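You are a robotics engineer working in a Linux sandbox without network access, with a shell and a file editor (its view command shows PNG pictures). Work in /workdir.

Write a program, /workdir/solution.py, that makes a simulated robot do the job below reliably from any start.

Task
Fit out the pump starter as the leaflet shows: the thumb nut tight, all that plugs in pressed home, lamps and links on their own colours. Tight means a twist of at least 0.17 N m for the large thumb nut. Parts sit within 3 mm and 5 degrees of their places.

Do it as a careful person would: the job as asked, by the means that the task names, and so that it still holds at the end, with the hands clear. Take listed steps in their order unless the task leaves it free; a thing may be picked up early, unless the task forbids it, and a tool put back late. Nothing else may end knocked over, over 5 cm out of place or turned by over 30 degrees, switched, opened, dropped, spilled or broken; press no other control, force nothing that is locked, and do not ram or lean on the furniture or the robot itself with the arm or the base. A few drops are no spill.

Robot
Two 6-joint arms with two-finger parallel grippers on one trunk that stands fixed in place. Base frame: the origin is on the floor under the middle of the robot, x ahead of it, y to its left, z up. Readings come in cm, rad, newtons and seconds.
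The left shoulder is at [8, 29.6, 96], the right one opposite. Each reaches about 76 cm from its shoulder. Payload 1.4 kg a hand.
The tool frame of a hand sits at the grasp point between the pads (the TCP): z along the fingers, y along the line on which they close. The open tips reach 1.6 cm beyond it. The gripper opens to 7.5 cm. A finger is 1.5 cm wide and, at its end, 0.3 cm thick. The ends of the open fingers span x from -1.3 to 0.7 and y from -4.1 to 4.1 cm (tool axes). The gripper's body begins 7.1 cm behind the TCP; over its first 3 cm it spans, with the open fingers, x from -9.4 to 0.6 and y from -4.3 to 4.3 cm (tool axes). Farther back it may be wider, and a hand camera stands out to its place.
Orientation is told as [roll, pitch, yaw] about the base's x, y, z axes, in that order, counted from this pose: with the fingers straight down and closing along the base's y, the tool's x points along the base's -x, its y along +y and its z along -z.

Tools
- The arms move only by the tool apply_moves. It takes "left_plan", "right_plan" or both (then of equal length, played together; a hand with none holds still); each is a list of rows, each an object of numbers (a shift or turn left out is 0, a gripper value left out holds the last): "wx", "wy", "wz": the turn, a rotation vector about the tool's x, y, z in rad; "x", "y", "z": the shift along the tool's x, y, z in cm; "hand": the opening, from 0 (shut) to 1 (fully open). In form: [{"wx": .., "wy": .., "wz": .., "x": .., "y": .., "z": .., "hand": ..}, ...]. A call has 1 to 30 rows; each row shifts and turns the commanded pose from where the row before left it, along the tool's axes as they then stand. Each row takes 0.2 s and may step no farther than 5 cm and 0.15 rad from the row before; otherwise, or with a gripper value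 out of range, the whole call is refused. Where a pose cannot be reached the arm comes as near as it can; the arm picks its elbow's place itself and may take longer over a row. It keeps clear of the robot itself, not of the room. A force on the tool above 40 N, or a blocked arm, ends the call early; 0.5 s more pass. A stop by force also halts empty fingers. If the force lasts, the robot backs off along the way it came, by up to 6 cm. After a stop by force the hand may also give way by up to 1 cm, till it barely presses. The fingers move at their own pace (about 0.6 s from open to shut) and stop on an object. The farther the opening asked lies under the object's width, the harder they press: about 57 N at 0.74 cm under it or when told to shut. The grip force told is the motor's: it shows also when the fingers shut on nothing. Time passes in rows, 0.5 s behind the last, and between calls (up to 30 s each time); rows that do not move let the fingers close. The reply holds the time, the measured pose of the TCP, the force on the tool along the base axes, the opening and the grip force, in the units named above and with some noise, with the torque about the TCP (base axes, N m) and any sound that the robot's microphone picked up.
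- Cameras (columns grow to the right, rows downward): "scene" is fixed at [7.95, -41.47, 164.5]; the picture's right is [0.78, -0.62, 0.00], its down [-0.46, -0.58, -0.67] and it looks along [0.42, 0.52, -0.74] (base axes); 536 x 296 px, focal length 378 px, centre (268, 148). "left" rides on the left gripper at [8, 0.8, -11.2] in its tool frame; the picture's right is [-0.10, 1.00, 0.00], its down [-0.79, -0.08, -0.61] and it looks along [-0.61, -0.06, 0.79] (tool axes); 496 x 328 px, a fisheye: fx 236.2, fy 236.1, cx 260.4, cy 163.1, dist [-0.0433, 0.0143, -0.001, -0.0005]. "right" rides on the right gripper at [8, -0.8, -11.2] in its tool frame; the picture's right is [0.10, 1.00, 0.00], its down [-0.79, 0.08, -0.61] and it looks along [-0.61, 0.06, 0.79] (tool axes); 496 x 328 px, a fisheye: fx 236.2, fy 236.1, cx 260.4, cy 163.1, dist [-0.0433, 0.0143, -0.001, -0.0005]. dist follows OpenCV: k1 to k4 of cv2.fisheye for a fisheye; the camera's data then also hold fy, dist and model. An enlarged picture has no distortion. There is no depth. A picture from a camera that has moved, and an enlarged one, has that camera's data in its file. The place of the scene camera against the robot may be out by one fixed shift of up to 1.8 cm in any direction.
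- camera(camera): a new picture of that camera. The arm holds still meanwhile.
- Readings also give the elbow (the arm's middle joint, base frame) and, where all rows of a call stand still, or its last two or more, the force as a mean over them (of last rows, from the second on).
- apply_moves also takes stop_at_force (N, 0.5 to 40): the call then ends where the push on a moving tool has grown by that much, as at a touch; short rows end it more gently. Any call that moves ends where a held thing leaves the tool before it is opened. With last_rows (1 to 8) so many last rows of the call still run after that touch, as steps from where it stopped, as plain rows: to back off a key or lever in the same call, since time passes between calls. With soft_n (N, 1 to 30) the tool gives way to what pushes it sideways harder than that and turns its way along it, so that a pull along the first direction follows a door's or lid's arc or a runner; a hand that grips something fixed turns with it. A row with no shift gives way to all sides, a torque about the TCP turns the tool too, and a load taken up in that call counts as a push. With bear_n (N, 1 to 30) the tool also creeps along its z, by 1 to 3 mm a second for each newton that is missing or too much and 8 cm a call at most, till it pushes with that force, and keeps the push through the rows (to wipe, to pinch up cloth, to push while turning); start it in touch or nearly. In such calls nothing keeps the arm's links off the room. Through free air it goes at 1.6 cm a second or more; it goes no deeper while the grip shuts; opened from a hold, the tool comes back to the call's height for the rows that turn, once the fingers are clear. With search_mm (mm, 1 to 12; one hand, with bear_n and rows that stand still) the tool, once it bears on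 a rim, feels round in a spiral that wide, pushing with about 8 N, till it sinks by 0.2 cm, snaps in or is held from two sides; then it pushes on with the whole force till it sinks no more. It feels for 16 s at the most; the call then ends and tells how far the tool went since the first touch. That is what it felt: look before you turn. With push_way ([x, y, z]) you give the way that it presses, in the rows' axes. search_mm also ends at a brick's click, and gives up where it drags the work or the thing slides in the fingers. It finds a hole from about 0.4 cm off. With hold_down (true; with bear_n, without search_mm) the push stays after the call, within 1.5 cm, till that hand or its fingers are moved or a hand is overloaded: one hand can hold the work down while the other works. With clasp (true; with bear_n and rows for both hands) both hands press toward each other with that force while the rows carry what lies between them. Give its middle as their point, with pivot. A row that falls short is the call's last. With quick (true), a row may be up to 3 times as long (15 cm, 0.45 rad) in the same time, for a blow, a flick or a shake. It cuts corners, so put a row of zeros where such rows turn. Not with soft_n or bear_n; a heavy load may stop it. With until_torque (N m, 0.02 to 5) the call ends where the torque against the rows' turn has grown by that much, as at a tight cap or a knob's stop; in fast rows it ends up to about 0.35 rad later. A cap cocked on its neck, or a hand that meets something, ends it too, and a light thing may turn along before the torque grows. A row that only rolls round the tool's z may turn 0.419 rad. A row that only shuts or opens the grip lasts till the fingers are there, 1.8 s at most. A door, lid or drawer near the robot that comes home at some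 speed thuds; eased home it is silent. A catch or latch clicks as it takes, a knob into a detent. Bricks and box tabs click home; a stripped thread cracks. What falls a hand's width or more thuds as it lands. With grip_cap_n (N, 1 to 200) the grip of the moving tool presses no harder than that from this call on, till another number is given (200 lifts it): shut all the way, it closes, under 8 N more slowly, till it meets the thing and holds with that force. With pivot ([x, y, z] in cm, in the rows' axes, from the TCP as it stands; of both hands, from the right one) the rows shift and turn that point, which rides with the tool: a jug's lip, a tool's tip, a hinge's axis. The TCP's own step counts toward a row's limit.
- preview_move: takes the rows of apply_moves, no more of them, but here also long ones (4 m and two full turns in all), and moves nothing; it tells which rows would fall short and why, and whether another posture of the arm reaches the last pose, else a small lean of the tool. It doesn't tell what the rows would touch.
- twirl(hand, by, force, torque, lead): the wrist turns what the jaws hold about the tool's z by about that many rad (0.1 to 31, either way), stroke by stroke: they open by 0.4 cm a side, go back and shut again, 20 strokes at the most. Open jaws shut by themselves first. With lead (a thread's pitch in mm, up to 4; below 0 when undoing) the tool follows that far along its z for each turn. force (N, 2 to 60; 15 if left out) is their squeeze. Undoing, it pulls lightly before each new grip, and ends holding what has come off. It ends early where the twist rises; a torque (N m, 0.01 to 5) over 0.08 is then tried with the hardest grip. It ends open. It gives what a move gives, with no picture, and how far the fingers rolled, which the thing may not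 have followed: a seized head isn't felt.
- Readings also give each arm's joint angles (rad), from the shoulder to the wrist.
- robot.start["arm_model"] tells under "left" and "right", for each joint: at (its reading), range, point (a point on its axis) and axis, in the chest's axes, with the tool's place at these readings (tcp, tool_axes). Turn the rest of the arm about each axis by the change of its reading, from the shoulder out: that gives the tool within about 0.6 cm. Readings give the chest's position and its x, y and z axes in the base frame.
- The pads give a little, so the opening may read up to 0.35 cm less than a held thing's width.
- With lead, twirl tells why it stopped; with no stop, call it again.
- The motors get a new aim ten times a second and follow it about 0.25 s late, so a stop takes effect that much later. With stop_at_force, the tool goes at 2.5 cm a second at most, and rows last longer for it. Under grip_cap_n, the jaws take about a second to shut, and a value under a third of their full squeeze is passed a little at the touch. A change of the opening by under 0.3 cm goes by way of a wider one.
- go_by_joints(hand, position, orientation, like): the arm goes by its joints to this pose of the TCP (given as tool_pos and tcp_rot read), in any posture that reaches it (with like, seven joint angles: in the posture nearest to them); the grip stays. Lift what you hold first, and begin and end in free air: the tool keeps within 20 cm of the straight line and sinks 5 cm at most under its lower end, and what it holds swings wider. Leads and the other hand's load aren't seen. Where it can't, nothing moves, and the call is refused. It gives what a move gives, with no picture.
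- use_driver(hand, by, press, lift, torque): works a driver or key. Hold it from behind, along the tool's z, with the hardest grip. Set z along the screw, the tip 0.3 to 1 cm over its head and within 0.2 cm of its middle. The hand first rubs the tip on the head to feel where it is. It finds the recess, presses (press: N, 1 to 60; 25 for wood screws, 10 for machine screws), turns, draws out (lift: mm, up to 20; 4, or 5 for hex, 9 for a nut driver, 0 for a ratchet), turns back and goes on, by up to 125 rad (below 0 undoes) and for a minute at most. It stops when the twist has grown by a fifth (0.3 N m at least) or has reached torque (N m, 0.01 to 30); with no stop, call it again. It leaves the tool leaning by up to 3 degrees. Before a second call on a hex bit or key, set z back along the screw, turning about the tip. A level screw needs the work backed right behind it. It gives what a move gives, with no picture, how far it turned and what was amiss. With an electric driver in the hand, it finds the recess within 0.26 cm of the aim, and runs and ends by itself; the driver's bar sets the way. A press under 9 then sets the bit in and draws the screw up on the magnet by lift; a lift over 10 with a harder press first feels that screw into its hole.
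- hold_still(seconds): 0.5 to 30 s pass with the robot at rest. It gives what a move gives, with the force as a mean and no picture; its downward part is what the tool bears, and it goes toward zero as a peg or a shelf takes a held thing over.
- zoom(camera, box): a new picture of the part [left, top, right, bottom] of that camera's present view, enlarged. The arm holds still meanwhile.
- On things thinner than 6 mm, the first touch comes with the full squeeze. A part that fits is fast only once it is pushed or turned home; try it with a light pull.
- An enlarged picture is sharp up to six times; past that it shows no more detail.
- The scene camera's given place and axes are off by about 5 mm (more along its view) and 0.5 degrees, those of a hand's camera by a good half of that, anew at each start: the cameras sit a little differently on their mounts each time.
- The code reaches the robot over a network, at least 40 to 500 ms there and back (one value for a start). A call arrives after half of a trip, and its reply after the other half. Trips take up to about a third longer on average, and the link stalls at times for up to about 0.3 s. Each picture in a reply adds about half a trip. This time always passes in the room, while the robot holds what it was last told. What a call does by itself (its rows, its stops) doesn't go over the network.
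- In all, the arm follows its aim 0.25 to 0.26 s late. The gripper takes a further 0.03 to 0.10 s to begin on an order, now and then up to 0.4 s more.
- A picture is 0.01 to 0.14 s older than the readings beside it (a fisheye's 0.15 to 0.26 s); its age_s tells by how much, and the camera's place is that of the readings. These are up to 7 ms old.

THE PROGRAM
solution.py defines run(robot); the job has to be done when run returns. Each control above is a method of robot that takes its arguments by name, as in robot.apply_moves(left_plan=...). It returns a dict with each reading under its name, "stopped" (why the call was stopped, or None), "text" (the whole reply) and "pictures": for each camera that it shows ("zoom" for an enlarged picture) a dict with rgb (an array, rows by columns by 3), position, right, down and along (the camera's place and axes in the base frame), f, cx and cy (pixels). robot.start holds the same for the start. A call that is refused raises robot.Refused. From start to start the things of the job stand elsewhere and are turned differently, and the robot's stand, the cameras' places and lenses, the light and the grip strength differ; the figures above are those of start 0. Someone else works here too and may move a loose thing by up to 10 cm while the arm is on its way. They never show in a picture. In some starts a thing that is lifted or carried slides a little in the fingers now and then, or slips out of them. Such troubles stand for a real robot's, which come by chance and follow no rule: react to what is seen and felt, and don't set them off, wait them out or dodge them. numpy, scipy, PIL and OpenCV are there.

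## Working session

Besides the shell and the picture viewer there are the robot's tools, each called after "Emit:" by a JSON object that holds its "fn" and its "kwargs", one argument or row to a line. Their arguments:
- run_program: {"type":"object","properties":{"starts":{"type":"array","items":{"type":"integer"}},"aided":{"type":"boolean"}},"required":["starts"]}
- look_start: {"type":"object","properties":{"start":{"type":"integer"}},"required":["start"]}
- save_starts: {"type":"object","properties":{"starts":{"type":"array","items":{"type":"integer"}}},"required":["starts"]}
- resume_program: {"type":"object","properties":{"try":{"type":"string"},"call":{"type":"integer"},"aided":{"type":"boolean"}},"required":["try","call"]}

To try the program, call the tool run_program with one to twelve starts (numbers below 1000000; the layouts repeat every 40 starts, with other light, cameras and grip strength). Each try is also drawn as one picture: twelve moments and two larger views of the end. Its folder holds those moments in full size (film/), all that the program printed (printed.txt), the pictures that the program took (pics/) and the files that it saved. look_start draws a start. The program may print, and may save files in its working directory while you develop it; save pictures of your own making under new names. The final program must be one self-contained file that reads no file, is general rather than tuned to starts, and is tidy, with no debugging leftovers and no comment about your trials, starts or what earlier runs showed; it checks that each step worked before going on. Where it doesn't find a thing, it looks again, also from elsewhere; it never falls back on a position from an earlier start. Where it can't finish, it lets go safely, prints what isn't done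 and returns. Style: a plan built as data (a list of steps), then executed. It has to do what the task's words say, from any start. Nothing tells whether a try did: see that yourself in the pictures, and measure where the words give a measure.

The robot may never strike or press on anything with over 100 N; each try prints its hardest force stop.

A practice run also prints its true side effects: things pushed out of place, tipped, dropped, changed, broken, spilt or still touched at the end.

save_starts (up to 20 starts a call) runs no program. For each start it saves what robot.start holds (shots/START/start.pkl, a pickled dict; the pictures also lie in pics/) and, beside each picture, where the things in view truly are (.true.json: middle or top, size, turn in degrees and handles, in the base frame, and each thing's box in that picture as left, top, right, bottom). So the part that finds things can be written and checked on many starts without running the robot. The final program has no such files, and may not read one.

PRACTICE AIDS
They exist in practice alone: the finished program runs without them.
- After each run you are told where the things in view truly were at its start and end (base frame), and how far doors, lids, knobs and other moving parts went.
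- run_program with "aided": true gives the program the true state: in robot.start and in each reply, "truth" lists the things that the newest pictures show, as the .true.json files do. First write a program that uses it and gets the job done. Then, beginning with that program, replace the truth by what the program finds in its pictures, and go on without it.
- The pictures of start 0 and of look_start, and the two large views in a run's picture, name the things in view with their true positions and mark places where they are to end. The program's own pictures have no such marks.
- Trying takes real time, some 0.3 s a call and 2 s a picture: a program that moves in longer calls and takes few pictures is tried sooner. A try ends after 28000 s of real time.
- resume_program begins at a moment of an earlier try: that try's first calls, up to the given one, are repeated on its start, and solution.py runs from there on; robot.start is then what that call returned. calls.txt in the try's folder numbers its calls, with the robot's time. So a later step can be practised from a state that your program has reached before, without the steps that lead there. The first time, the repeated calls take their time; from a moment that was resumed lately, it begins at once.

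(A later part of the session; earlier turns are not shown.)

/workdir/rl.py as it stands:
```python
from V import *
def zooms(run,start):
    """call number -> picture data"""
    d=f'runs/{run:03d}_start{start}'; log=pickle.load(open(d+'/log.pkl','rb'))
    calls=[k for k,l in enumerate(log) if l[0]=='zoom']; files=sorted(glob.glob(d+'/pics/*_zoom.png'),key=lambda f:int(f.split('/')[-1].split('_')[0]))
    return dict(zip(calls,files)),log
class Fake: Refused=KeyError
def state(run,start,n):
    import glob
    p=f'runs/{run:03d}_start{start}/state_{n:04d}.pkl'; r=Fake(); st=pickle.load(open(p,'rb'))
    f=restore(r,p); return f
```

Emit:
{"fn": "run_program", "kwargs": {
  "starts": [201,229,237,212,213,214,215,216]
}}

```text
start 201: the program ran to its end; ended at 1837 s after 1491 calls; force stops 0; side effects: none; picture: runs/031_start201/film.png
truly, at the start (base frame, cm): start capacitor middle [59.9, 27.9, 77.6], turned -93.0 degrees; run capacitor middle [69.0, 26.8, 77.6], turned -87.0 degrees; capacitor strap middle [69.1, -15.7, 76.0], turned -108.0 degrees; fuse carrier middle [50.1, 34.4, 76.5], turned -86.0 degrees; plug-in relay middle [42.4, 33.8, 76.7], turned -86.0 degrees; fuse carrier middle [50.5, 28.8, 76.5], turned -86.0 degrees; plug-in relay middle [42.8, 28.2, 76.7], turned -86.0 degrees; red pilot lamp middle [47.1, -10.0, 76.3], turned -77.0 degrees; red link plug middle [42.3, -15.8, 76.2], turned -77.0 degrees; yellow pilot lamp middle [48.1, -14.3, 76.3], turned -77.0 degrees; yellow link plug middle [40.3, -6.8, 76.2], turned -77.0 degrees; green pilot lamp middle [46.2, -5.7, 76.3], turned -77.0 degrees; blue link plug middle [41.3, -11.3, 76.2], turned -77.0 degrees; large thumb nut middle [60.7, -16.1, 74.7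], turned -85.0 degrees; brown mailer left front ear middle [41.8, -39.5, 74.1], turned to -0.0 degrees (shut 90.0, open 0.0); brown mailer front wall middle [41.7, -51.0, 74.1], turned to 0.0 degrees (shut 90.0, open 0.0)
truly, at the end (base frame, cm): start capacitor middle [65.1, 15.8, 78.8], turned -156.0 degrees; run capacitor middle [65.1, 9.4, 78.8], turned -164.0 degrees; capacitor strap middle [65.1, 12.6, 82.1], turned -89.0 degrees; fuse carrier middle [64.3, -0.6, 77.5], turned -90.0 degrees; plug-in relay middle [58.9, 16.4, 77.7], turned -90.0 degrees; fuse carrier middle [64.3, 3.9, 77.5], turned -90.0 degrees; plug-in relay middle [58.9, 11.2, 77.7], turned -90.0 degrees; red pilot lamp middle [58.4, 6.4, 77.3], turned -41.0 degrees; red link plug middle [54.6, 14.2, 77.2], turned -90.0 degrees; yellow pilot lamp middle [58.3, 2.5, 77.3], turned -27.0 degrees; yellow link plug middle [54.6, 9.0, 77.2], turned -90.0 degrees; green pilot lamp middle [58.3, -1.4, 77.3], turned -100.0 degrees; blue link plug middle [54.6, 3.8, 77.2], turned -90.0 degrees; large thumb nut middle [65.1, 12.6, 83.1], turned -35.0 degrees; brown mailer left front ear middle [41.8, -39.5, 74.1], turned to -0.0 degrees (shut 90.0, open 0.0); brown mailer left inner wall middle [50.5, -31.6, 74.1], turned to 0.0 degrees (shut 90.0, open 0.0)
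truly, parts that move: brown mailer left front ear turns from 90 (shut) to 0 (open) degrees: -0 at the start, -0 to -0 on the way, -0 at the end; brown mailer front wall turns from 90 (shut) to 0 (open) degrees: 0 at the start, 0 to 0 on the way, 0 at the end; brown mailer left inner wall turns from 90 (shut) to 0 (open) degrees: 0 at the start, 0 to 0 on the way, 0 at the end
thumb nut: the hand was stopped on its way

start 229: the program ran to its end; ended at 2056 s after 1488 calls; force stops 0; side effects: none; picture: runs/031_start229/film.png
truly, at the start (base frame, cm): start capacitor middle [72.1, 28.7, 77.6], turned -96.0 degrees; run capacitor middle [65.8, 26.7, 77.6], turned -71.0 degrees; capacitor strap middle [67.1, -10.9, 76.0], turned -93.0 degrees; fuse carrier middle [54.8, 33.1, 76.5], turned -73.0 degrees; plug-in relay middle [47.4, 30.8, 76.7], turned -73.0 degrees; fuse carrier middle [56.5, 27.7, 76.5], turned -73.0 degrees; plug-in relay middle [49.0, 25.4, 76.7], turned -73.0 degrees; red pilot lamp middle [48.3, -9.8, 76.3], turned -65.0 degrees; red link plug middle [44.9, -16.6, 76.2], turned -65.0 degrees; yellow pilot lamp middle [50.2, -13.8, 76.3], turned -65.0 degrees; yellow link plug middle [40.9, -8.3, 76.2], turned -65.0 degrees; green pilot lamp middle [46.4, -5.9, 76.3], turned -65.0 degrees; blue link plug middle [42.9, -12.4, 76.2], turned -65.0 degrees; large thumb nut middle [70.3, -2.5, 74.7], turned -91.0 degrees; brown mailer left front ear middle [41.8, -39.5, 74.1], turned to -0.0 degrees (shut 90.0, open 0.0); brown mailer front wall middle [41.7, -51.0, 74.1], turned to 0.0 degrees (shut 90.0, open 0.0)
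truly, at the end (base frame, cm): start capacitor middle [65.1, 15.8, 78.8], turned -132.0 degrees; run capacitor middle [65.1, 9.4, 78.8], turned -49.0 degrees; capacitor strap middle [65.1, 12.6, 82.1], turned -88.0 degrees; fuse carrier middle [64.3, -0.5, 77.5], turned -90.0 degrees; plug-in relay middle [58.9, 16.4, 77.7], turned -90.0 degrees; fuse carrier middle [64.3, 3.8, 77.5], turned -90.0 degrees; plug-in relay middle [58.8, 11.2, 77.7], turned -90.0 degrees; red pilot lamp middle [58.3, 6.4, 77.3], turned -30.0 degrees; red link plug middle [54.6, 14.2, 77.2], turned -90.0 degrees; yellow pilot lamp middle [58.3, 2.5, 77.3], turned -78.0 degrees; yellow link plug middle [54.6, 9.0, 77.2], turned -90.0 degrees; green pilot lamp middle [58.3, -1.4, 77.3], turned -40.0 degrees; blue link plug middle [54.6, 3.8, 77.2], turned -90.0 degrees; large thumb nut middle [65.1, 12.6, 83.1], turned -56.0 degrees; brown mailer left front ear middle [41.8, -39.5, 74.1], turned to -0.0 degrees (shut 90.0, open 0.0); brown mailer left inner wall middle [50.5, -31.6, 74.1], turned to 0.0 degrees (shut 90.0, open 0.0)
truly, parts that move: brown mailer left front ear turns from 90 (shut) to 0 (open) degrees: -0 at the start, -0 to -0 on the way, -0 at the end; brown mailer front wall turns from 90 (shut) to 0 (open) degrees: 0 at the start, 0 to 0 on the way, 0 at the end; brown mailer left inner wall turns from 90 (shut) to 0 (open) degrees: 0 at the start, 0 to 0 on the way, 0 at the end
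thumb nut: no grasp leads to its place

start 237: the program ran to its end; ended at 1264 s after 628 calls; force stops 1, the hardest at 40 N; side effects: none; picture: runs/031_start237/film.png
truly, at the start (base frame, cm): start capacitor middle [65.0, 33.7, 77.6], turned -88.0 degrees; run capacitor middle [66.1, 25.7, 77.6], turned -98.0 degrees; capacitor strap middle [78.5, -12.7, 76.0], turned -83.0 degrees; fuse carrier middle [56.6, 35.5, 76.5], turned -90.0 degrees; plug-in relay middle [48.8, 35.5, 76.7], turned -90.0 degrees; fuse carrier middle [56.6, 29.9, 76.5], turned -90.0 degrees; plug-in relay middle [48.8, 29.9, 76.7], turned -90.0 degrees; red pilot lamp middle [51.6, -17.7, 76.3], turned -95.0 degrees; red link plug middle [45.2, -21.8, 76.2], turned -95.0 degrees; yellow pilot lamp middle [51.2, -22.1, 76.3], turned -95.0 degrees; yellow link plug middle [46.0, -12.6, 76.2], turned -95.0 degrees; green pilot lamp middle [51.9, -13.3, 76.3], turned -95.0 degrees; blue link plug middle [45.6, -17.2, 76.2], turned -95.0 degrees; large thumb nut middle [46.6, -6.4, 74.7], turned -122.0 degrees; fuse block middle [53.0, 32.7, 74.7], turned -90.0 degrees; lamp block middle [48.6, -17.5, 74.7], turned -95.0 degrees
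truly, at the end (base frame, cm): start capacitor middle [65.1, 15.8, 78.8], turned -173.0 degrees; run capacitor middle [65.1, 9.4, 78.8], turned -125.0 degrees; capacitor strap middle [79.2, -15.6, 76.0], turned -65.0 degrees; fuse carrier middle [56.6, 35.5, 76.5], turned -90.0 degrees; plug-in relay middle [48.8, 35.5, 76.7], turned -90.0 degrees; fuse carrier middle [56.6, 29.9, 76.5], turned -90.0 degrees; plug-in relay middle [48.8, 29.9, 76.7], turned -90.0 degrees; red pilot lamp middle [51.6, -17.7, 76.3], turned -95.0 degrees; red link plug middle [45.2, -21.8, 76.2], turned -95.0 degrees; yellow pilot lamp middle [51.2, -22.1, 76.3], turned -95.0 degrees; yellow link plug middle [46.0, -12.6, 76.2], turned -95.0 degrees; green pilot lamp middle [51.9, -13.3, 76.3], turned -95.0 degrees; blue link plug middle [45.6, -17.2, 76.2], turned -95.0 degrees; large thumb nut middle [46.6, -6.4, 74.7], turned -122.0 degrees; brown mailer left front ear middle [41.8, -39.5, 74.1], turned to -0.0 degrees (shut 90.0, open 0.0); brown mailer left inner wall middle [50.5, -31.6, 74.1], turned to 0.0 degrees (shut 90.0, open 0.0)
truly, parts that move: brown mailer left front ear turns from 90 (shut) to 0 (open) degrees: -0 at the start, -0 to -0 on the way, -0 at the end; brown mailer left inner wall turns from 90 (shut) to 0 (open) degrees: 0 at the start, 0 to 0 on the way, 0 at the end; brown mailer left lid wing turns from 90 (shut) to 0 (open) degrees: 0 at the start, 0 to 0 on the way, 0 at the end
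run capacitor: the hand was stopped on its way
start capacitor: it has slipped from its hold
strap rest: the fingers do not get round it
strap rest: no grasp leads to its place
strap rest: no grasp leads to its place
strap rest: no grasp leads to its place
strap rest: no grasp leads to its place
strap rest: no grasp leads to its place
strap rest: no grasp leads to its place
strap rest: no grasp leads to its place
strap rest: no grasp leads to its place
strap rest: no grasp leads to its place
strap rest: no grasp leads to its place
strap rest: no grasp leads to its place
Giving up (the strap rest could not be fitted). Not done: strap rest, strap, thumb nut, strap rest, first fuse carrier, second fuse carrier, first relay, second relay, green lamp, yellow lamp, red lamp, blue link, yellow link, red link

start 212: the program ran to its end; ended at 1818 s after 1297 calls; force stops 0; side effects: none; picture: runs/031_start212/film.png
truly, at the start (base frame, cm): start capacitor middle [63.0, 34.2, 77.6], turned -64.0 degrees; run capacitor middle [70.4, 20.8, 77.6], turned -103.0 degrees; capacitor strap middle [67.2, -18.0, 76.0], turned -104.0 degrees; fuse carrier middle [51.1, 28.4, 76.5], turned -120.0 degrees; plug-in relay middle [44.4, 32.3, 76.7], turned -120.0 degrees; fuse carrier middle [48.3, 23.6, 76.5], turned -120.0 degrees; plug-in relay middle [41.5, 27.5, 76.7], turned -120.0 degrees; red pilot lamp middle [51.6, -17.8, 76.3], turned -82.0 degrees; red link plug middle [46.2, -23.2, 76.2], turned -82.0 degrees; yellow pilot lamp middle [52.2, -22.1, 76.3], turned -82.0 degrees; yellow link plug middle [45.0, -14.0, 76.2], turned -82.0 degrees; green pilot lamp middle [50.9, -13.4, 76.3], turned -82.0 degrees; blue link plug middle [45.6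, -18.6, 76.2], turned -82.0 degrees; large thumb nut middle [60.5, -13.4, 74.7], turned -96.0 degrees; brown mailer left front ear middle [41.8, -39.5, 74.1], turned to -0.0 degrees (shut 90.0, open 0.0); fuse block middle [46.6, 27.8, 74.7], turned -120.0 degrees
truly, at the end (base frame, cm): start capacitor middle [65.0, 15.8, 78.8], turned -112.0 degrees; run capacitor middle [65.1, 9.4, 78.8], turned -69.0 degrees; capacitor strap middle [65.1, 12.6, 82.1], turned -88.0 degrees; fuse carrier middle [64.3, -0.6, 77.5], turned -90.0 degrees; plug-in relay middle [58.9, 16.4, 77.7], turned -90.0 degrees; fuse carrier middle [64.2, 3.8, 77.5], turned -90.0 degrees; plug-in relay middle [58.9, 11.2, 77.7], turned -90.0 degrees; red pilot lamp middle [58.3, 6.4, 77.4], turned -50.0 degrees; red link plug middle [54.6, 14.2, 77.2], turned -90.0 degrees; yellow pilot lamp middle [58.3, 2.5, 77.3], turned -100.0 degrees; yellow link plug middle [54.6, 9.0, 77.2], turned -90.0 degrees; green pilot lamp middle [58.3, -1.4, 77.3], turned -90.0 degrees; blue link plug middle [54.6, 3.8, 77.2], turned -90.0 degrees; large thumb nut middle [65.1, 12.6, 83.1], turned -52.0 degrees; brown mailer left front ear middle [41.8, -39.5, 74.1], turned to -0.0 degrees (shut 90.0, open 0.0); fuse block middle [46.7, 27.8, 74.7], turned -119.0 degrees
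truly, parts that move: brown mailer left front ear turns from 90 (shut) to 0 (open) degrees: -0 at the start, -0 to -0 on the way, -0 at the end; brown mailer left inner wall turns from 90 (shut) to 0 (open) degrees: 0 at the start, 0 to 0 on the way, 0 at the end

start 213: the program ran to its end; ended at 1947 s after 1365 calls; force stops 0; side effects: none; picture: runs/031_start213/film.png
truly, at the start (base frame, cm): start capacitor middle [66.1, 35.6, 77.6], turned -58.0 degrees; run capacitor middle [71.2, 24.7, 77.6], turned -91.0 degrees; capacitor strap middle [66.2, -12.5, 76.0], turned -114.0 degrees; fuse carrier middle [54.3, 33.4, 76.5], turned -112.0 degrees; plug-in relay middle [47.1, 36.3, 76.7], turned -112.0 degrees; fuse carrier middle [52.2, 28.2, 76.5], turned -112.0 degrees; plug-in relay middle [45.0, 31.2, 76.7], turned -112.0 degrees; red pilot lamp middle [47.6, -9.4, 76.3], turned -87.0 degrees; red link plug middle [41.9, -14.4, 76.2], turned -87.0 degrees; yellow pilot lamp middle [47.9, -13.8, 76.3], turned -87.0 degrees; yellow link plug middle [41.4, -5.2, 76.2], turned -87.0 degrees; green pilot lamp middle [47.4, -5.0, 76.3], turned -87.0 degrees; blue link plug middle [41.6, -9.8, 76.2], turned -87.0 degrees; large thumb nut middle [57.8, -10.7, 74.7], turned -99.0 degrees; brown mailer left front ear middle [41.8, -39.5, 74.1], turned to -0.0 degrees (shut 90.0, open 0.0); brown mailer front wall middle [41.7, -51.0, 74.1], turned to 0.0 degrees (shut 90.0, open 0.0)
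truly, at the end (base frame, cm): start capacitor middle [65.1, 15.8, 78.8], turned -98.0 degrees; run capacitor middle [65.2, 9.4, 78.8], turned -113.0 degrees; capacitor strap middle [65.1, 12.6, 82.1], turned -88.0 degrees; fuse carrier middle [64.2, -0.6, 77.6], turned -90.0 degrees; plug-in relay middle [58.9, 16.4, 77.7], turned -90.0 degrees; fuse carrier middle [64.3, 3.9, 77.5], turned -90.0 degrees; plug-in relay middle [58.8, 11.2, 77.7], turned -90.0 degrees; red pilot lamp middle [58.3, 6.4, 77.3], turned -49.0 degrees; red link plug middle [54.6, 14.2, 77.2], turned -90.0 degrees; yellow pilot lamp middle [58.3, 2.5, 77.3], turned -50.0 degrees; yellow link plug middle [54.6, 9.0, 77.2], turned -90.0 degrees; green pilot lamp middle [58.3, -1.4, 77.3], turned -111.0 degrees; blue link plug middle [54.6, 3.8, 77.2], turned -90.0 degrees; large thumb nut middle [65.1, 12.6, 83.1], turned -84.0 degrees; brown mailer left front ear middle [41.8, -39.5, 74.1], turned to -0.0 degrees (shut 90.0, open 0.0); fuse block middle [49.9, 32.2, 74.7], turned -112.0 degrees
truly, parts that move: brown mailer left front ear turns from 90 (shut) to 0 (open) degrees: -0 at the start, -0 to -0 on the way, -0 at the end; brown mailer front wall turns from 90 (shut) to 0 (open) degrees: 0 at the start, 0 to 0 on the way, 0 at the end; brown mailer left inner wall turns from 90 (shut) to 0 (open) degrees: 0 at the start, 0 to 0 on the way, 0 at the end
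run capacitor: the hand was stopped on its way

start 214: the program ran to its end; ended at 1668 s after 1343 calls; force stops 0; side effects: none; picture: runs/031_start214/film.png
truly, at the start (base frame, cm): start capacitor middle [64.4, 35.7, 77.6], turned -77.0 degrees; run capacitor middle [67.2, 21.9, 77.6], turned -81.0 degrees; capacitor strap middle [69.4, -18.4, 76.0], turned -86.0 degrees; fuse carrier middle [55.8, 30.3, 76.5], turned -86.0 degrees; plug-in relay middle [48.0, 29.7, 76.7], turned -86.0 degrees; fuse carrier middle [56.2, 24.7, 76.5], turned -86.0 degrees; plug-in relay middle [48.4, 24.1, 76.7], turned -86.0 degrees; red pilot lamp middle [50.2, -18.2, 76.3], turned -110.0 degrees; red link plug middle [43.0, -20.5, 76.2], turned -110.0 degrees; yellow pilot lamp middle [48.7, -22.4, 76.3], turned -110.0 degrees; yellow link plug middle [46.1, -11.9, 76.2], turned -110.0 degrees; green pilot lamp middle [51.7, -14.1, 76.3], turned -110.0 degrees; blue link plug middle [44.6, -16.2, 76.2], turned -110.0 degrees; large thumb nut middle [67.1, -7.1, 74.7], turned -75.0 degrees; brown mailer left front ear middle [41.8, -39.5, 74.1], turned to -0.0 degrees (shut 90.0, open 0.0); brown mailer front wall middle [41.7, -51.0, 74.1], turned to 0.0 degrees (shut 90.0, open 0.0)
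truly, at the end (base frame, cm): start capacitor middle [65.1, 15.8, 78.8], turned -138.0 degrees; run capacitor middle [65.1, 9.4, 78.8], turned -57.0 degrees; capacitor strap middle [65.1, 12.6, 82.1], turned -89.0 degrees; fuse carrier middle [64.3, -0.6, 77.5], turned -90.0 degrees; plug-in relay middle [58.9, 16.4, 77.7], turned -90.0 degrees; fuse carrier middle [64.2, 3.8, 77.6], turned -90.0 degrees; plug-in relay middle [58.8, 11.2, 77.8], turned -90.0 degrees; red pilot lamp middle [58.3, 6.4, 77.3], turned -140.0 degrees; red link plug middle [54.6, 14.2, 77.2], turned -90.0 degrees; yellow pilot lamp middle [58.3, 2.5, 77.3], turned -141.0 degrees; yellow link plug middle [54.6, 9.0, 77.2], turned -90.0 degrees; green pilot lamp middle [58.3, -1.4, 77.3], turned -120.0 degrees; blue link plug middle [54.6, 3.8, 77.2], turned -90.0 degrees; large thumb nut middle [65.1, 12.6, 83.1], turned -51.0 degrees; brown mailer left front ear middle [41.8, -39.5, 74.1], turned to -0.0 degrees (shut 90.0, open 0.0); brown mailer left inner wall middle [50.5, -31.6, 74.1], turned to 0.0 degrees (shut 90.0, open 0.0)
truly, parts that move: brown mailer left front ear turns from 90 (shut) to 0 (open) degrees: -0 at the start, -0 to -0 on the way, -0 at the end; brown mailer front wall turns from 90 (shut) to 0 (open) degrees: 0 at the start, 0 to 0 on the way, 0 at the end; brown mailer left inner wall turns from 90 (shut) to 0 (open) degrees: 0 at the start, 0 to 0 on the way, 0 at the end

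start 215: the program ran to its end; ended at 1647 s after 1340 calls; force stops 1, the hardest at 40 N; side effects: none; picture: runs/031_start215/film.png
truly, at the start (base frame, cm): start capacitor middle [65.0, 35.0, 77.6], turned -90.0 degrees; run capacitor middle [66.7, 26.6, 77.6], turned -100.0 degrees; capacitor strap middle [64.8, -15.2, 76.0], turned -83.0 degrees; fuse carrier middle [57.1, 30.5, 76.5], turned -98.0 degrees; plug-in relay middle [49.3, 31.5, 76.7], turned -98.0 degrees; fuse carrier middle [56.3, 24.9, 76.5], turned -98.0 degrees; plug-in relay middle [48.6, 25.9, 76.7], turned -98.0 degrees; red pilot lamp middle [47.2, -9.2, 76.3], turned -86.0 degrees; red link plug middle [41.6, -14.2, 76.2], turned -86.0 degrees; yellow pilot lamp middle [47.6, -13.6, 76.3], turned -86.0 degrees; yellow link plug middle [40.9, -5.0, 76.2], turned -86.0 degrees; green pilot lamp middle [46.9, -4.8, 76.3], turned -86.0 degrees; blue link plug middle [41.2, -9.6, 76.2], turned -86.0 degrees; large thumb nut middle [53.9, -11.1, 74.7], turned -82.0 degrees; brown mailer left front ear middle [41.8, -39.5, 74.1], turned to -0.0 degrees (shut 90.0, open 0.0); brown mailer front wall middle [41.7, -51.0, 74.1], turned to 0.0 degrees (shut 90.0, open 0.0)
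truly, at the end (base frame, cm): start capacitor middle [65.1, 15.8, 78.8], turned -129.0 degrees; run capacitor middle [65.1, 9.4, 78.8], turned -80.0 degrees; capacitor strap middle [65.1, 12.6, 82.1], turned -89.0 degrees; fuse carrier middle [64.3, -0.6, 77.5], turned -90.0 degrees; plug-in relay middle [58.9, 16.4, 77.7], turned -90.0 degrees; fuse carrier middle [64.3, 3.8, 77.5], turned -90.0 degrees; plug-in relay middle [58.9, 11.2, 77.7], turned -90.0 degrees; red pilot lamp middle [58.3, 6.4, 77.3], turned -49.0 degrees; red link plug middle [54.6, 14.2, 77.2], turned -90.0 degrees; yellow pilot lamp middle [58.3, 2.5, 77.3], turned -69.0 degrees; yellow link plug middle [54.6, 9.0, 77.2], turned -90.0 degrees; green pilot lamp middle [58.3, -1.4, 77.3], turned -111.0 degrees; blue link plug middle [54.6, 3.8, 77.2], turned -90.0 degrees; large thumb nut middle [65.1, 12.6, 83.1], turned -45.0 degrees; brown mailer left front ear middle [41.8, -39.5, 74.1], turned to -0.0 degrees (shut 90.0, open 0.0); brown mailer left inner wall middle [50.5, -31.6, 74.1], turned to 0.0 degrees (shut 90.0, open 0.0)
truly, parts that move: brown mailer left front ear turns from 90 (shut) to 0 (open) degrees: -0 at the start, -0 to -0 on the way, -0 at the end; brown mailer front wall turns from 90 (shut) to 0 (open) degrees: 0 at the start, 0 to 0 on the way, 0 at the end; brown mailer left inner wall turns from 90 (shut) to 0 (open) degrees: 0 at the start, 0 to 0 on the way, 0 at the end

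start 216: the program ran to its end; ended at 2115 s after 1400 calls; force stops 0; side effects: none; picture: runs/031_start216/film.png
truly, at the start (base frame, cm): start capacitor middle [59.3, 32.4, 77.6], turned -101.0 degrees; run capacitor middle [67.4, 30.7, 77.6], turned -97.0 degrees; capacitor strap middle [67.5, -12.6, 76.0], turned -82.0 degrees; fuse carrier middle [47.9, 27.3, 76.5], turned -75.0 degrees; plug-in relay middle [40.3, 25.2, 76.7], turned -75.0 degrees; fuse carrier middle [49.4, 21.9, 76.5], turned -75.0 degrees; plug-in relay middle [41.8, 19.8, 76.7], turned -75.0 degrees; red pilot lamp middle [49.7, -13.3, 76.3], turned -126.0 degrees; red link plug middle [42.1, -13.6, 76.2], turned -126.0 degrees; yellow pilot lamp middle [47.1, -16.9, 76.3], turned -126.0 degrees; yellow link plug middle [47.5, -6.1, 76.2], turned -126.0 degrees; green pilot lamp middle [52.3, -9.7, 76.3], turned -126.0 degrees; blue link plug middle [44.8, -9.8, 76.2], turned -126.0 degrees; large thumb nut middle [60.9, -5.3, 74.7], turned -102.0 degrees; lamp block middle [47.3, -11.6, 74.7], turned -126.0 degrees; fuse block middle [45.1, 23.6, 74.7], turned -75.0 degrees
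truly, at the end (base frame, cm): start capacitor middle [65.1, 15.8, 78.8], turned -148.0 degrees; run capacitor middle [65.1, 9.4, 78.8], turned -73.0 degrees; capacitor strap middle [65.1, 12.6, 82.1], turned -88.0 degrees; fuse carrier middle [64.3, -0.6, 77.5], turned -90.0 degrees; plug-in relay middle [58.9, 16.4, 77.7], turned -90.0 degrees; fuse carrier middle [64.3, 3.8, 77.5], turned -90.0 degrees; plug-in relay middle [58.8, 11.2, 77.7], turned -90.0 degrees; red pilot lamp middle [58.3, 6.4, 77.3], turned -89.0 degrees; red link plug middle [54.6, 14.2, 77.2], turned -90.0 degrees; yellow pilot lamp middle [58.3, 2.5, 77.3], turned -160.0 degrees; yellow link plug middle [54.6, 9.0, 77.2], turned -90.0 degrees; green pilot lamp middle [58.3, -1.4, 77.3], turned -120.0 degrees; blue link plug middle [54.6, 3.8, 77.2], turned -90.0 degrees; large thumb nut middle [65.1, 12.6, 83.1], turned -140.0 degrees; brown mailer left front ear middle [41.8, -39.5, 74.1], turned to -0.0 degrees (shut 90.0, open 0.0); fuse block middle [45.1, 23.6, 74.7], turned -75.0 degrees
truly, parts that move: brown mailer left front ear turns from 90 (shut) to 0 (open) degrees: -0 at the start, -0 to -0 on the way, -0 at the end; brown mailer left inner wall turns from 90 (shut) to 0 (open) degrees: 0 at the start, 0 to 0 on the way, 0 at the end
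```

```bash
cd /workdir; cp -r src src_031; ls runs | tail -9 | tr '\n' ' '; echo; W=170 ./L 31 237 'STOPPED|TROUBLE|CHECK done|slide|slid |hover|taking|settled' | head -70
```

```text
030_start207 031_start201 031_start212 031_start213 031_start214 031_start215 031_start216 031_start229 031_start237 
[30] taking run capacitor 7.967 left 16 1.0 [66.625 26.511 79.386 .059 2.443 -.021]
[35] taking run capacitor 7.959 left 16 1.0 [66.381 26.125 79.386 .063 2.443 -.023]
[45] settled [-.068 -.007 -.021 -.005 .002 .002]
[81] taking run capacitor 5.443 right 17 1.0 [46.075 8.28 79.263 -.326 2.074 .188]
[86] taking run capacitor 5.002 right 17 1.0 [45.979 8.251 79.263 -.327 2.074 .189]
[99] settled [-.045 -.066 -.081 -.002 -. -.001]
[108] STOPPED stopped in row 8 (right hand): the held thing left the tool; the commanded pose is now the measured one
[108] TROUBLE run capacitor the hand was stopped on its way
[128] taking run capacitor 4.662 right 16 1.0 [45.931 8.432 79.263 -.311 2.076 .18]
[134] taking run capacitor 4.67 right 16 1.0 [45.753 8.342 79.263 -.336 2.073 .194]
[147] settled [.018 .015 .072 -.001 .002 .002]
[179] CHECK done 179
[179] taking start capacitor 1.542 left 1 1.0 [65.138 34.292 79.359 -.571 2.299 .237]
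[184] taking start capacitor 1.548 left 1 1.0 [65.307 34.36 79.359 -.571 2.299 .237]
[205] settled [-.006 .034 -.137 -. .001 .001]
[210] STOPPED stopped in row 8 (left hand): the held thing left the tool; the commanded pose is now the measured one
[210] TROUBLE start capacitor it has slipped from its hold
[222] taking start capacitor 1.532 left 1 1.0 [65.155 34.698 79.39 -.379 2.343 .156]
[227] taking start capacitor 1.537 left 1 1.0 [65.026 34.444 79.39 -.592 2.306 .245]
[237] settled [-.021 .082 -.098 . .002 .008]
[276] CHECK done 276
[276] slide strap rest 79.768 right [-4.83 -1.294] [77.012 -12.289 75.784 1.461 1.87 .973] [.795 .198 -.574]
[293] hover [.64 .177 1.324 .008 -.029 .003]
[297] STOPPED stopped in row 8 (right hand): the arm was blocked (hand on something outside); the commanded pose is now the measured one
[298] STOPPED stopped in row 15 (right hand): the arm was blocked (hand on something outside); the commanded pose is now the measured one
[298] slid [-1.407 -.372 -.523 .013 -.027 .017] [9.29 3.11 10.6]
[299] STOPPED stopped in row 15 (right hand): the arm was blocked (hand on something outside); the commanded pose is now the measured one
[299] slid [-2.768 -.873 -.2 .005 -.019 .004] [9.08 3.35 10.93]
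[300] STOPPED stopped in row 11 (right hand): the arm was blocked (hand on something outside); the commanded pose is now the measured one
[300] slid [-3.422 -1.089 .062 .01 -.041 -.001] [-4.7 -.3 3.9]
[301] STOPPED stopped in row 11 (right hand): the arm was blocked (hand on something outside); the commanded pose is now the measured one
[301] slid [-4.463 -1.412 .062 .01 -.038 .003] [-4. -.5 3.2]
[306] taking strap rest 13.124 right 54 1.0 [73.596 -13.198 76.422 -.182 2.263 .085]
[310] taking strap rest 16.43 right 54 1.0 [74.151 -14.163 76.422 -.189 2.263 .088]
[324] settled [-2.14 -.447 .589 .005 -.006 -.008]
[324] TROUBLE strap rest the fingers do not get round it
[327] slide strap rest 86.585 right [-4.83 -1.294] [77.414 -12.472 75.784 -1.797 1.408 -.733] [.795 .196 -.574]
[341] hover [.654 .144 1.478 .005 -.035 .004]
[349] STOPPED stopped in row 4 (right hand): the arm was blocked (hand on something outside); the commanded pose is now the measured one
[350] STOPPED stopped in row 10 (right hand): the arm was blocked (hand on something outside); the commanded pose is now the measured one
[351] STOPPED stopped in row 14 (right hand): the arm was blocked (hand on something outside); the commanded pose is now the measured one
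[351] slid [-1.697 -.654 -.585 .006 .008 -.013] [8.97 2.74 9.37]
[352] STOPPED stopped in row 11 (right hand): the arm was blocked (hand on something outside); the commanded pose is now the measured one
[352] slid [-3.275 -.941 -.634 .008 .026 -.008] [-5.1 -.8 3.9]
[353] STOPPED stopped in row 10 (right hand): the arm was blocked (hand on something outside); the commanded pose is now the measured one
[353] slid [-4.179 -1.19 -.336 .009 .029 -.006] [-6.4 -2. 2.5]
[354] STOPPED stopped in row 10 (right hand): the arm was blocked (hand on something outside); the commanded pose is now the measured one
[354] slid [-5.029 -1.475 -.23 .016 .005 -.006] [-5.1 -2. 4.1]
[359] TROUBLE strap rest no grasp leads to its place
[361] TROUBLE strap rest no grasp leads to its place
[364] TROUBLE strap rest no grasp leads to its place
[368] TROUBLE strap rest no grasp leads to its place
[388] slide strap rest 82.143 right [-3.536 -3.536] [77.203 -12.82 75.784 -1.794 1.412 -.735] [.796 .192 -.574]
[402] hover [.517 .1 1.417 .006 -.034 .002]
[409] STOPPED stopped in row 8 (right hand): the arm was blocked (hand on something outside); the commanded pose is now the measured one
[410] STOPPED stopped in row 5 (right hand): the force on the tool passed its limit at 40 N (the readings are from after the stop); the commanded pose is now the measured
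[410] slid [-1.541 -1.314 -.261 -.028 .032 -.021] [-2.3 -1.1 .1]
[411] STOPPED stopped in row 13 (right hand): the arm was blocked (hand on something outside); the commanded pose is now the measured one
[411] slid [-2.266 -1.904 -.649 .001 -.008 .014] [7.99 5.68 8.89]
[412] STOPPED stopped in row 10 (right hand): the arm was blocked (hand on something outside); the commanded pose is now the measured one
[412] slid [-3.229 -2.641 -.313 .002 -.002 .014] [-5.6 -1.5 3.2]
[413] STOPPED stopped in row 10 (right hand): the arm was blocked (hand on something outside); the commanded pose is now the measured one
[413] slid [-4.052 -3.265 -.298 -. -. .016] [-5.8 -1.2 3.6]
[418] slide strap rest 73.006 right [-4.83 -1.294] [74.893 -14.561 75.876 1.532 1.912 .891] [.748 .167 -.643]
[433] hover [.032 .066 .264 -. .003 -.001]
[435] STOPPED stopped in row 8 (right hand): the arm was blocked (hand on something outside); the commanded pose is now the measured one
[436] STOPPED stopped in row 13 (right hand): the arm was blocked (hand on something outside); the commanded pose is now the measured one
[436] slid [-1.783 -.382 -.822 -.002 -.017 .01] [7.87 1.7 6.61]
[436] slid [-1.783 -.382 -.822 -.002 -.017 .01] [7.87 1.7 6.61]
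[436] slid [-1.783 -.382 -.822 -.002 -.017 .01] [7.87 1.7 6.61]
```

```bash
cd /workdir && for s in 201 229 212 213 214 215 216; do echo "== $s snaps: $(grep -c 'SAID.*snap' runs/031_start$s/lines.txt)"; W=150 ./L 31 $s 'STOPPED|TROUBLE|slide |regripped' | grep -v 'was blocked' | head -8; W=150 ./L 31 $s 'stroke ' | tail -1; done
```

```text
== 201 snaps: 10
[399] STOPPED stopped in row 8 (right hand): the held thing left the tool; the commanded pose is now the measured one
[399] TROUBLE thumb nut the hand was stopped on its way
[847] stroke 25 2.27 50.5 [.3, .36, .69]
== 229 snaps: 10
[317] slide thumb nut 70.627 right [-1.294 -4.83] [68.699 -3.624 75.977 1.338 2. 1.041] [.757 .313 -.574]
[343] slide thumb nut 70.936 right [-. -5.] [68.27 -3.085 76.679 1.33 2.008 1.045] [.754 .319 -.574]
[362] slide thumb nut 71.753 right [-1.294 -4.83] [68.707 -2.967 76.205 1.33 2.008 1.045] [.754 .319 -.574]
[396] TROUBLE thumb nut no grasp leads to its place
[398] slide thumb nut 70.275 right [-2.5 -4.33] [68.542 -4.916 77.191 -2.108 .94 -.439] [.57 .512 -.643]
[846] stroke 24 2.26 51.8 [.41, .45, .37]
== 212 snaps: 10
[688] stroke 24 2.27 53.6 [.45, .46, .51]
== 213 snaps: 10
[57] STOPPED stopped in row 20 (left hand): the held thing left the tool; the commanded pose is now the measured one
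[57] TROUBLE run capacitor the hand was stopped on its way
[697] stroke 25 2.25 56.8 [.38, .66, .41]
== 214 snaps: 10
[698] stroke 24 2.27 59.3 [.61, .65, .34]
== 215 snaps: 10
[470] STOPPED stopped in row 1 (left hand): the force on the tool passed its limit at 40 N (the readings are from after the stop); the commanded pose 
[712] stroke 25 2.28 50.9 [.38, .39, .36]
== 216 snaps: 10
[720] stroke 24 2.26 59.2 [.52, .6, .38]
```

```bash
cd /workdir && W=140 ./L 31 237 'track right strap rest|search right strap rest|slide |TROUBLE' | awk -F'[][]' '$2>=276 && $2<=470' | head -40; cat t30.py | head -20; OMP_NUM_THREADS=1 python t30.py 31 237 290 303 right | cut -c1-170; ls runs/031_start237/fit_0{29,30}* | tr '\n' ' '
```

```text
[276] slide strap rest 79.768 right [-4.83 -1.294] [77.012 -12.289 75.784 1.461 1.87 .973] [.795 .198 -.574]
[281] track right strap rest .9 185 [-.127 .08 -.114 -.002 -.014 .017]
[285] track right strap rest .93 124 [.065 -.264 -.012 -.008 -.019 -.001]
[291] track right strap rest .93 116 [.029 -.151 -.177 -.007 -.015 -.004]
[306] track right strap rest .51 67 [1.037 .772 .689 -.01 .023 .026]
[310] track right strap rest .62 80 [.35 .795 .414 -.014 .003 .006]
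[315] track right strap rest .86 107 [2.169 -.168 -.176 -.012 .004 -.049]
[323] track right strap rest .89 109 [1.092 .183 -.2 -.007 .011 .004]
[324] TROUBLE strap rest the fingers do not get round it
[327] slide strap rest 86.585 right [-4.83 -1.294] [77.414 -12.472 75.784 -1.797 1.408 -.733] [.795 .196 -.574]
[331] track right strap rest .87 148 [-.365 .019 -.2 -.019 -.026 .023]
[334] track right strap rest .87 135 [-.038 -.14 .042 -.021 -.019 -.001]
[339] track right strap rest .81 118 [-.216 -.098 .038 -.01 -.004 .01]
[359] track right strap rest .3 42 [.979 -.456 .005 -.001 .013 -.038]
[359] track right strap rest .81 95 [4.009 1.379 -.233 -.008 .001 -.007]
[359] TROUBLE strap rest no grasp leads to its place
[361] TROUBLE strap rest no grasp leads to its place
[364] TROUBLE strap rest no grasp leads to its place
[368] TROUBLE strap rest no grasp leads to its place
[380] track right strap rest .81 52 [-.04 -.142 -.05 .004 .002 -.005]
[388] track right strap rest .79 54 [.056 -.068 -.014 .003 .003 -.005]
[388] slide strap rest 82.143 right [-3.536 -3.536] [77.203 -12.82 75.784 -1.794 1.412 -.735] [.796 .192 -.574]
[392] track right strap rest .8 134 [.156 -.143 -.18 -.007 -.042 -.002]
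[395] track right strap rest .84 129 [-.163 -.13 .142 -.013 -.014 -.002]
[400] track right strap rest .85 118 [-.119 -.04 .094 -.003 -.007 .014]
[418] track right strap rest .55 76 [1.51 .517 .727 -.005 .032 -.006]
[418] slide strap rest 73.006 right [-4.83 -1.294] [74.893 -14.561 75.876 1.532 1.912 .891] [.748 .167 -.643]
[423] track right strap rest .69 129 [1.079 2.347 .007 .007 -.012 .021]
[426] track right strap rest .66 98 [.088 .145 .062 .012 -.004 .017]
[430] track right strap rest .72 100 [.429 .109 .023 -.011 -.016 -.022]
[441] track right strap rest .78 104 [1.606 .425 .14 -.001 .007 .044]
[441] slide strap rest 78.616 right [-4.83 -1.294] [76.375 -12.455 75.784 1.462 1.87 .973] [.795 .198 -.574]
[445] track right strap rest .83 145 [.581 -.504 -.166 -.017 -.017 -.031]
[449] track right strap rest .86 124 [.046 . -.075 -.013 -.011 -.02]
[454] track right strap rest .88 123 [-.104 .298 -.113 -.014 -.016 .005]
from rl import *
import sys
run,s,a,b=map(int,sys.argv[1:5]); side=sys.argv[5]
log=pickle.load(open(f'runs/{run:03d}_start{s}/log.pkl','rb'))
f=state(run,s,int(sorted(glob.glob(f'runs/{run:03d}_start{s}/state_*'))[0][-8:-4])); arm=f.hands[side].arm
for k in range(a,b+1):
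    n,kw,r=log[k]
    if n!='apply_moves': print(k,n); continue
    rows=kw.get(side+'_plan',[]); T=read_pose(r,side); P=read_pose([l for l in log[:k] if l[0]!='zoom'][-1][2],side)
    tot=sum(np.array([x.get(q,0) for q in 'xyz']) for x in rows)
    print(k,len(rows),'cmd',(P[:3,:3]@tot).round(2),'pos',T[:3,3].round(2),'reach %.2f'%arm.slack(T[None])[0][0],'F',r[side+'_force'],r[side+'_width'],r['stopped'] or '',[l for l in r['text'].split('\n') if 'short' in l or 'reach' in l][:1])
290 hold_still
291 zoom
292 5 cmd [-0.27 -0.15 -1.08] pos [ 76.21 -13.41  77.95] reach 1.32 F [-2.7, -0.4, 3.8] 0.0  []
293 5 cmd [-0.29 -0.12 -1.04] pos [ 76.31 -13.42  77.87] reach 1.29 F [0.2, 0.4, 3.9] 0.0  []
294 4 cmd [-0.1  -0.01 -0.49] pos [ 76.31 -13.43  77.83] reach 1.30 F [-2.8, 0.0, 5.4] 0.0  []
295 4 cmd [-0.1  -0.01 -0.49] pos [ 76.36 -13.4   77.79] reach 1.27 F [-6.9, -0.6, 5.4] 0.0  []
296 4 cmd [-0.1  -0.01 -0.49] pos [ 76.42 -13.36  77.76] reach 1.28 F [-5.7, -0.7, 6.0] 0.0  []
297 8 cmd [ -3.91  -0.88 -10.52] pos [ 76.56 -13.19  78.01] reach 1.52 F [-7.2, -0.9, 2.7] 0.0 stopped in row 8 (right hand): the arm was blocked (hand on something outsi
298 15 cmd [ -8.8   -2.08 -21.73] pos [ 74.28 -13.92  76.  ] reach 3.00 F [-4.5, -0.7, 3.2] 0.0 stopped in row 15 (right hand): the arm was blocked (hand on something out
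299 15 cmd [ -8.92  -2.05 -19.09] pos [ 72.93 -14.38  76.31] reach 4.44 F [-6.2, 0.6, 3.2] 0.0 stopped in row 15 (right hand): the arm was blocked (hand on something outs
300 11 cmd [ -8.8   -1.88 -18.98] pos [ 72.26 -14.58  76.57] reach 5.39 F [-4.7, -0.3, 3.9] 0.0 stopped in row 11 (right hand): the arm was blocked (hand on something out
301 11 cmd [ -9.05  -1.87 -19.18] pos [ 71.22 -14.88  76.56] reach 6.39 F [-4.0, -0.5, 3.2] 0.0 stopped in row 11 (right hand): the arm was blocked (hand on something out
302 5 cmd [-1.85 -1.08 -5.29] pos [ 70.69 -15.12  75.43] reach 6.30 F [-1.4, -0.1, 6.6] 0.0  []
303 5 cmd [-0.24 -0.08  2.99] pos [ 70.25 -15.36  75.67] reach 6.53 F [5.2, 1.7, 0.9] 0.0  []
runs/031_start237/fit_0291_strap_rest.jpg runs/031_start237/fit_0306_strap_rest.jpg 
```

```bash
cd /workdir && wc -l src/* && cat build.py && ls runs | tail -12
```

```text
   134 src/a_geom.py
    35 src/a_mat.py
   110 src/b_solid.py
   190 src/c_kit.py
   350 src/d_vision.py
   146 src/e_arm.py
   171 src/f_hand.py
   330 src/g_bench.py
   356 src/h_plan.py
   661 src/i_job.py
    35 src/j_run.py
  2518 total
import sys,glob,re
src=''.join(open(f).read() for f in sorted(glob.glob('/workdir/src/[a-y]_*.py')))
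if len(sys.argv)>1:
    src+='\n\n'+open('/workdir/devpre.py').read()+'\n'+''.join(open(f).read() for f in sys.argv[1:])
else:
    src=''.join(l for l in src.splitlines(True) if not l.rstrip().endswith('# DEV'))
compile(src,'s','exec');open('/workdir/solution.py','w').write(src)
030_start204
030_start205
030_start206
030_start207
031_start201
031_start212
031_start213
031_start214
031_start215
031_start216
031_start229
031_start237
```

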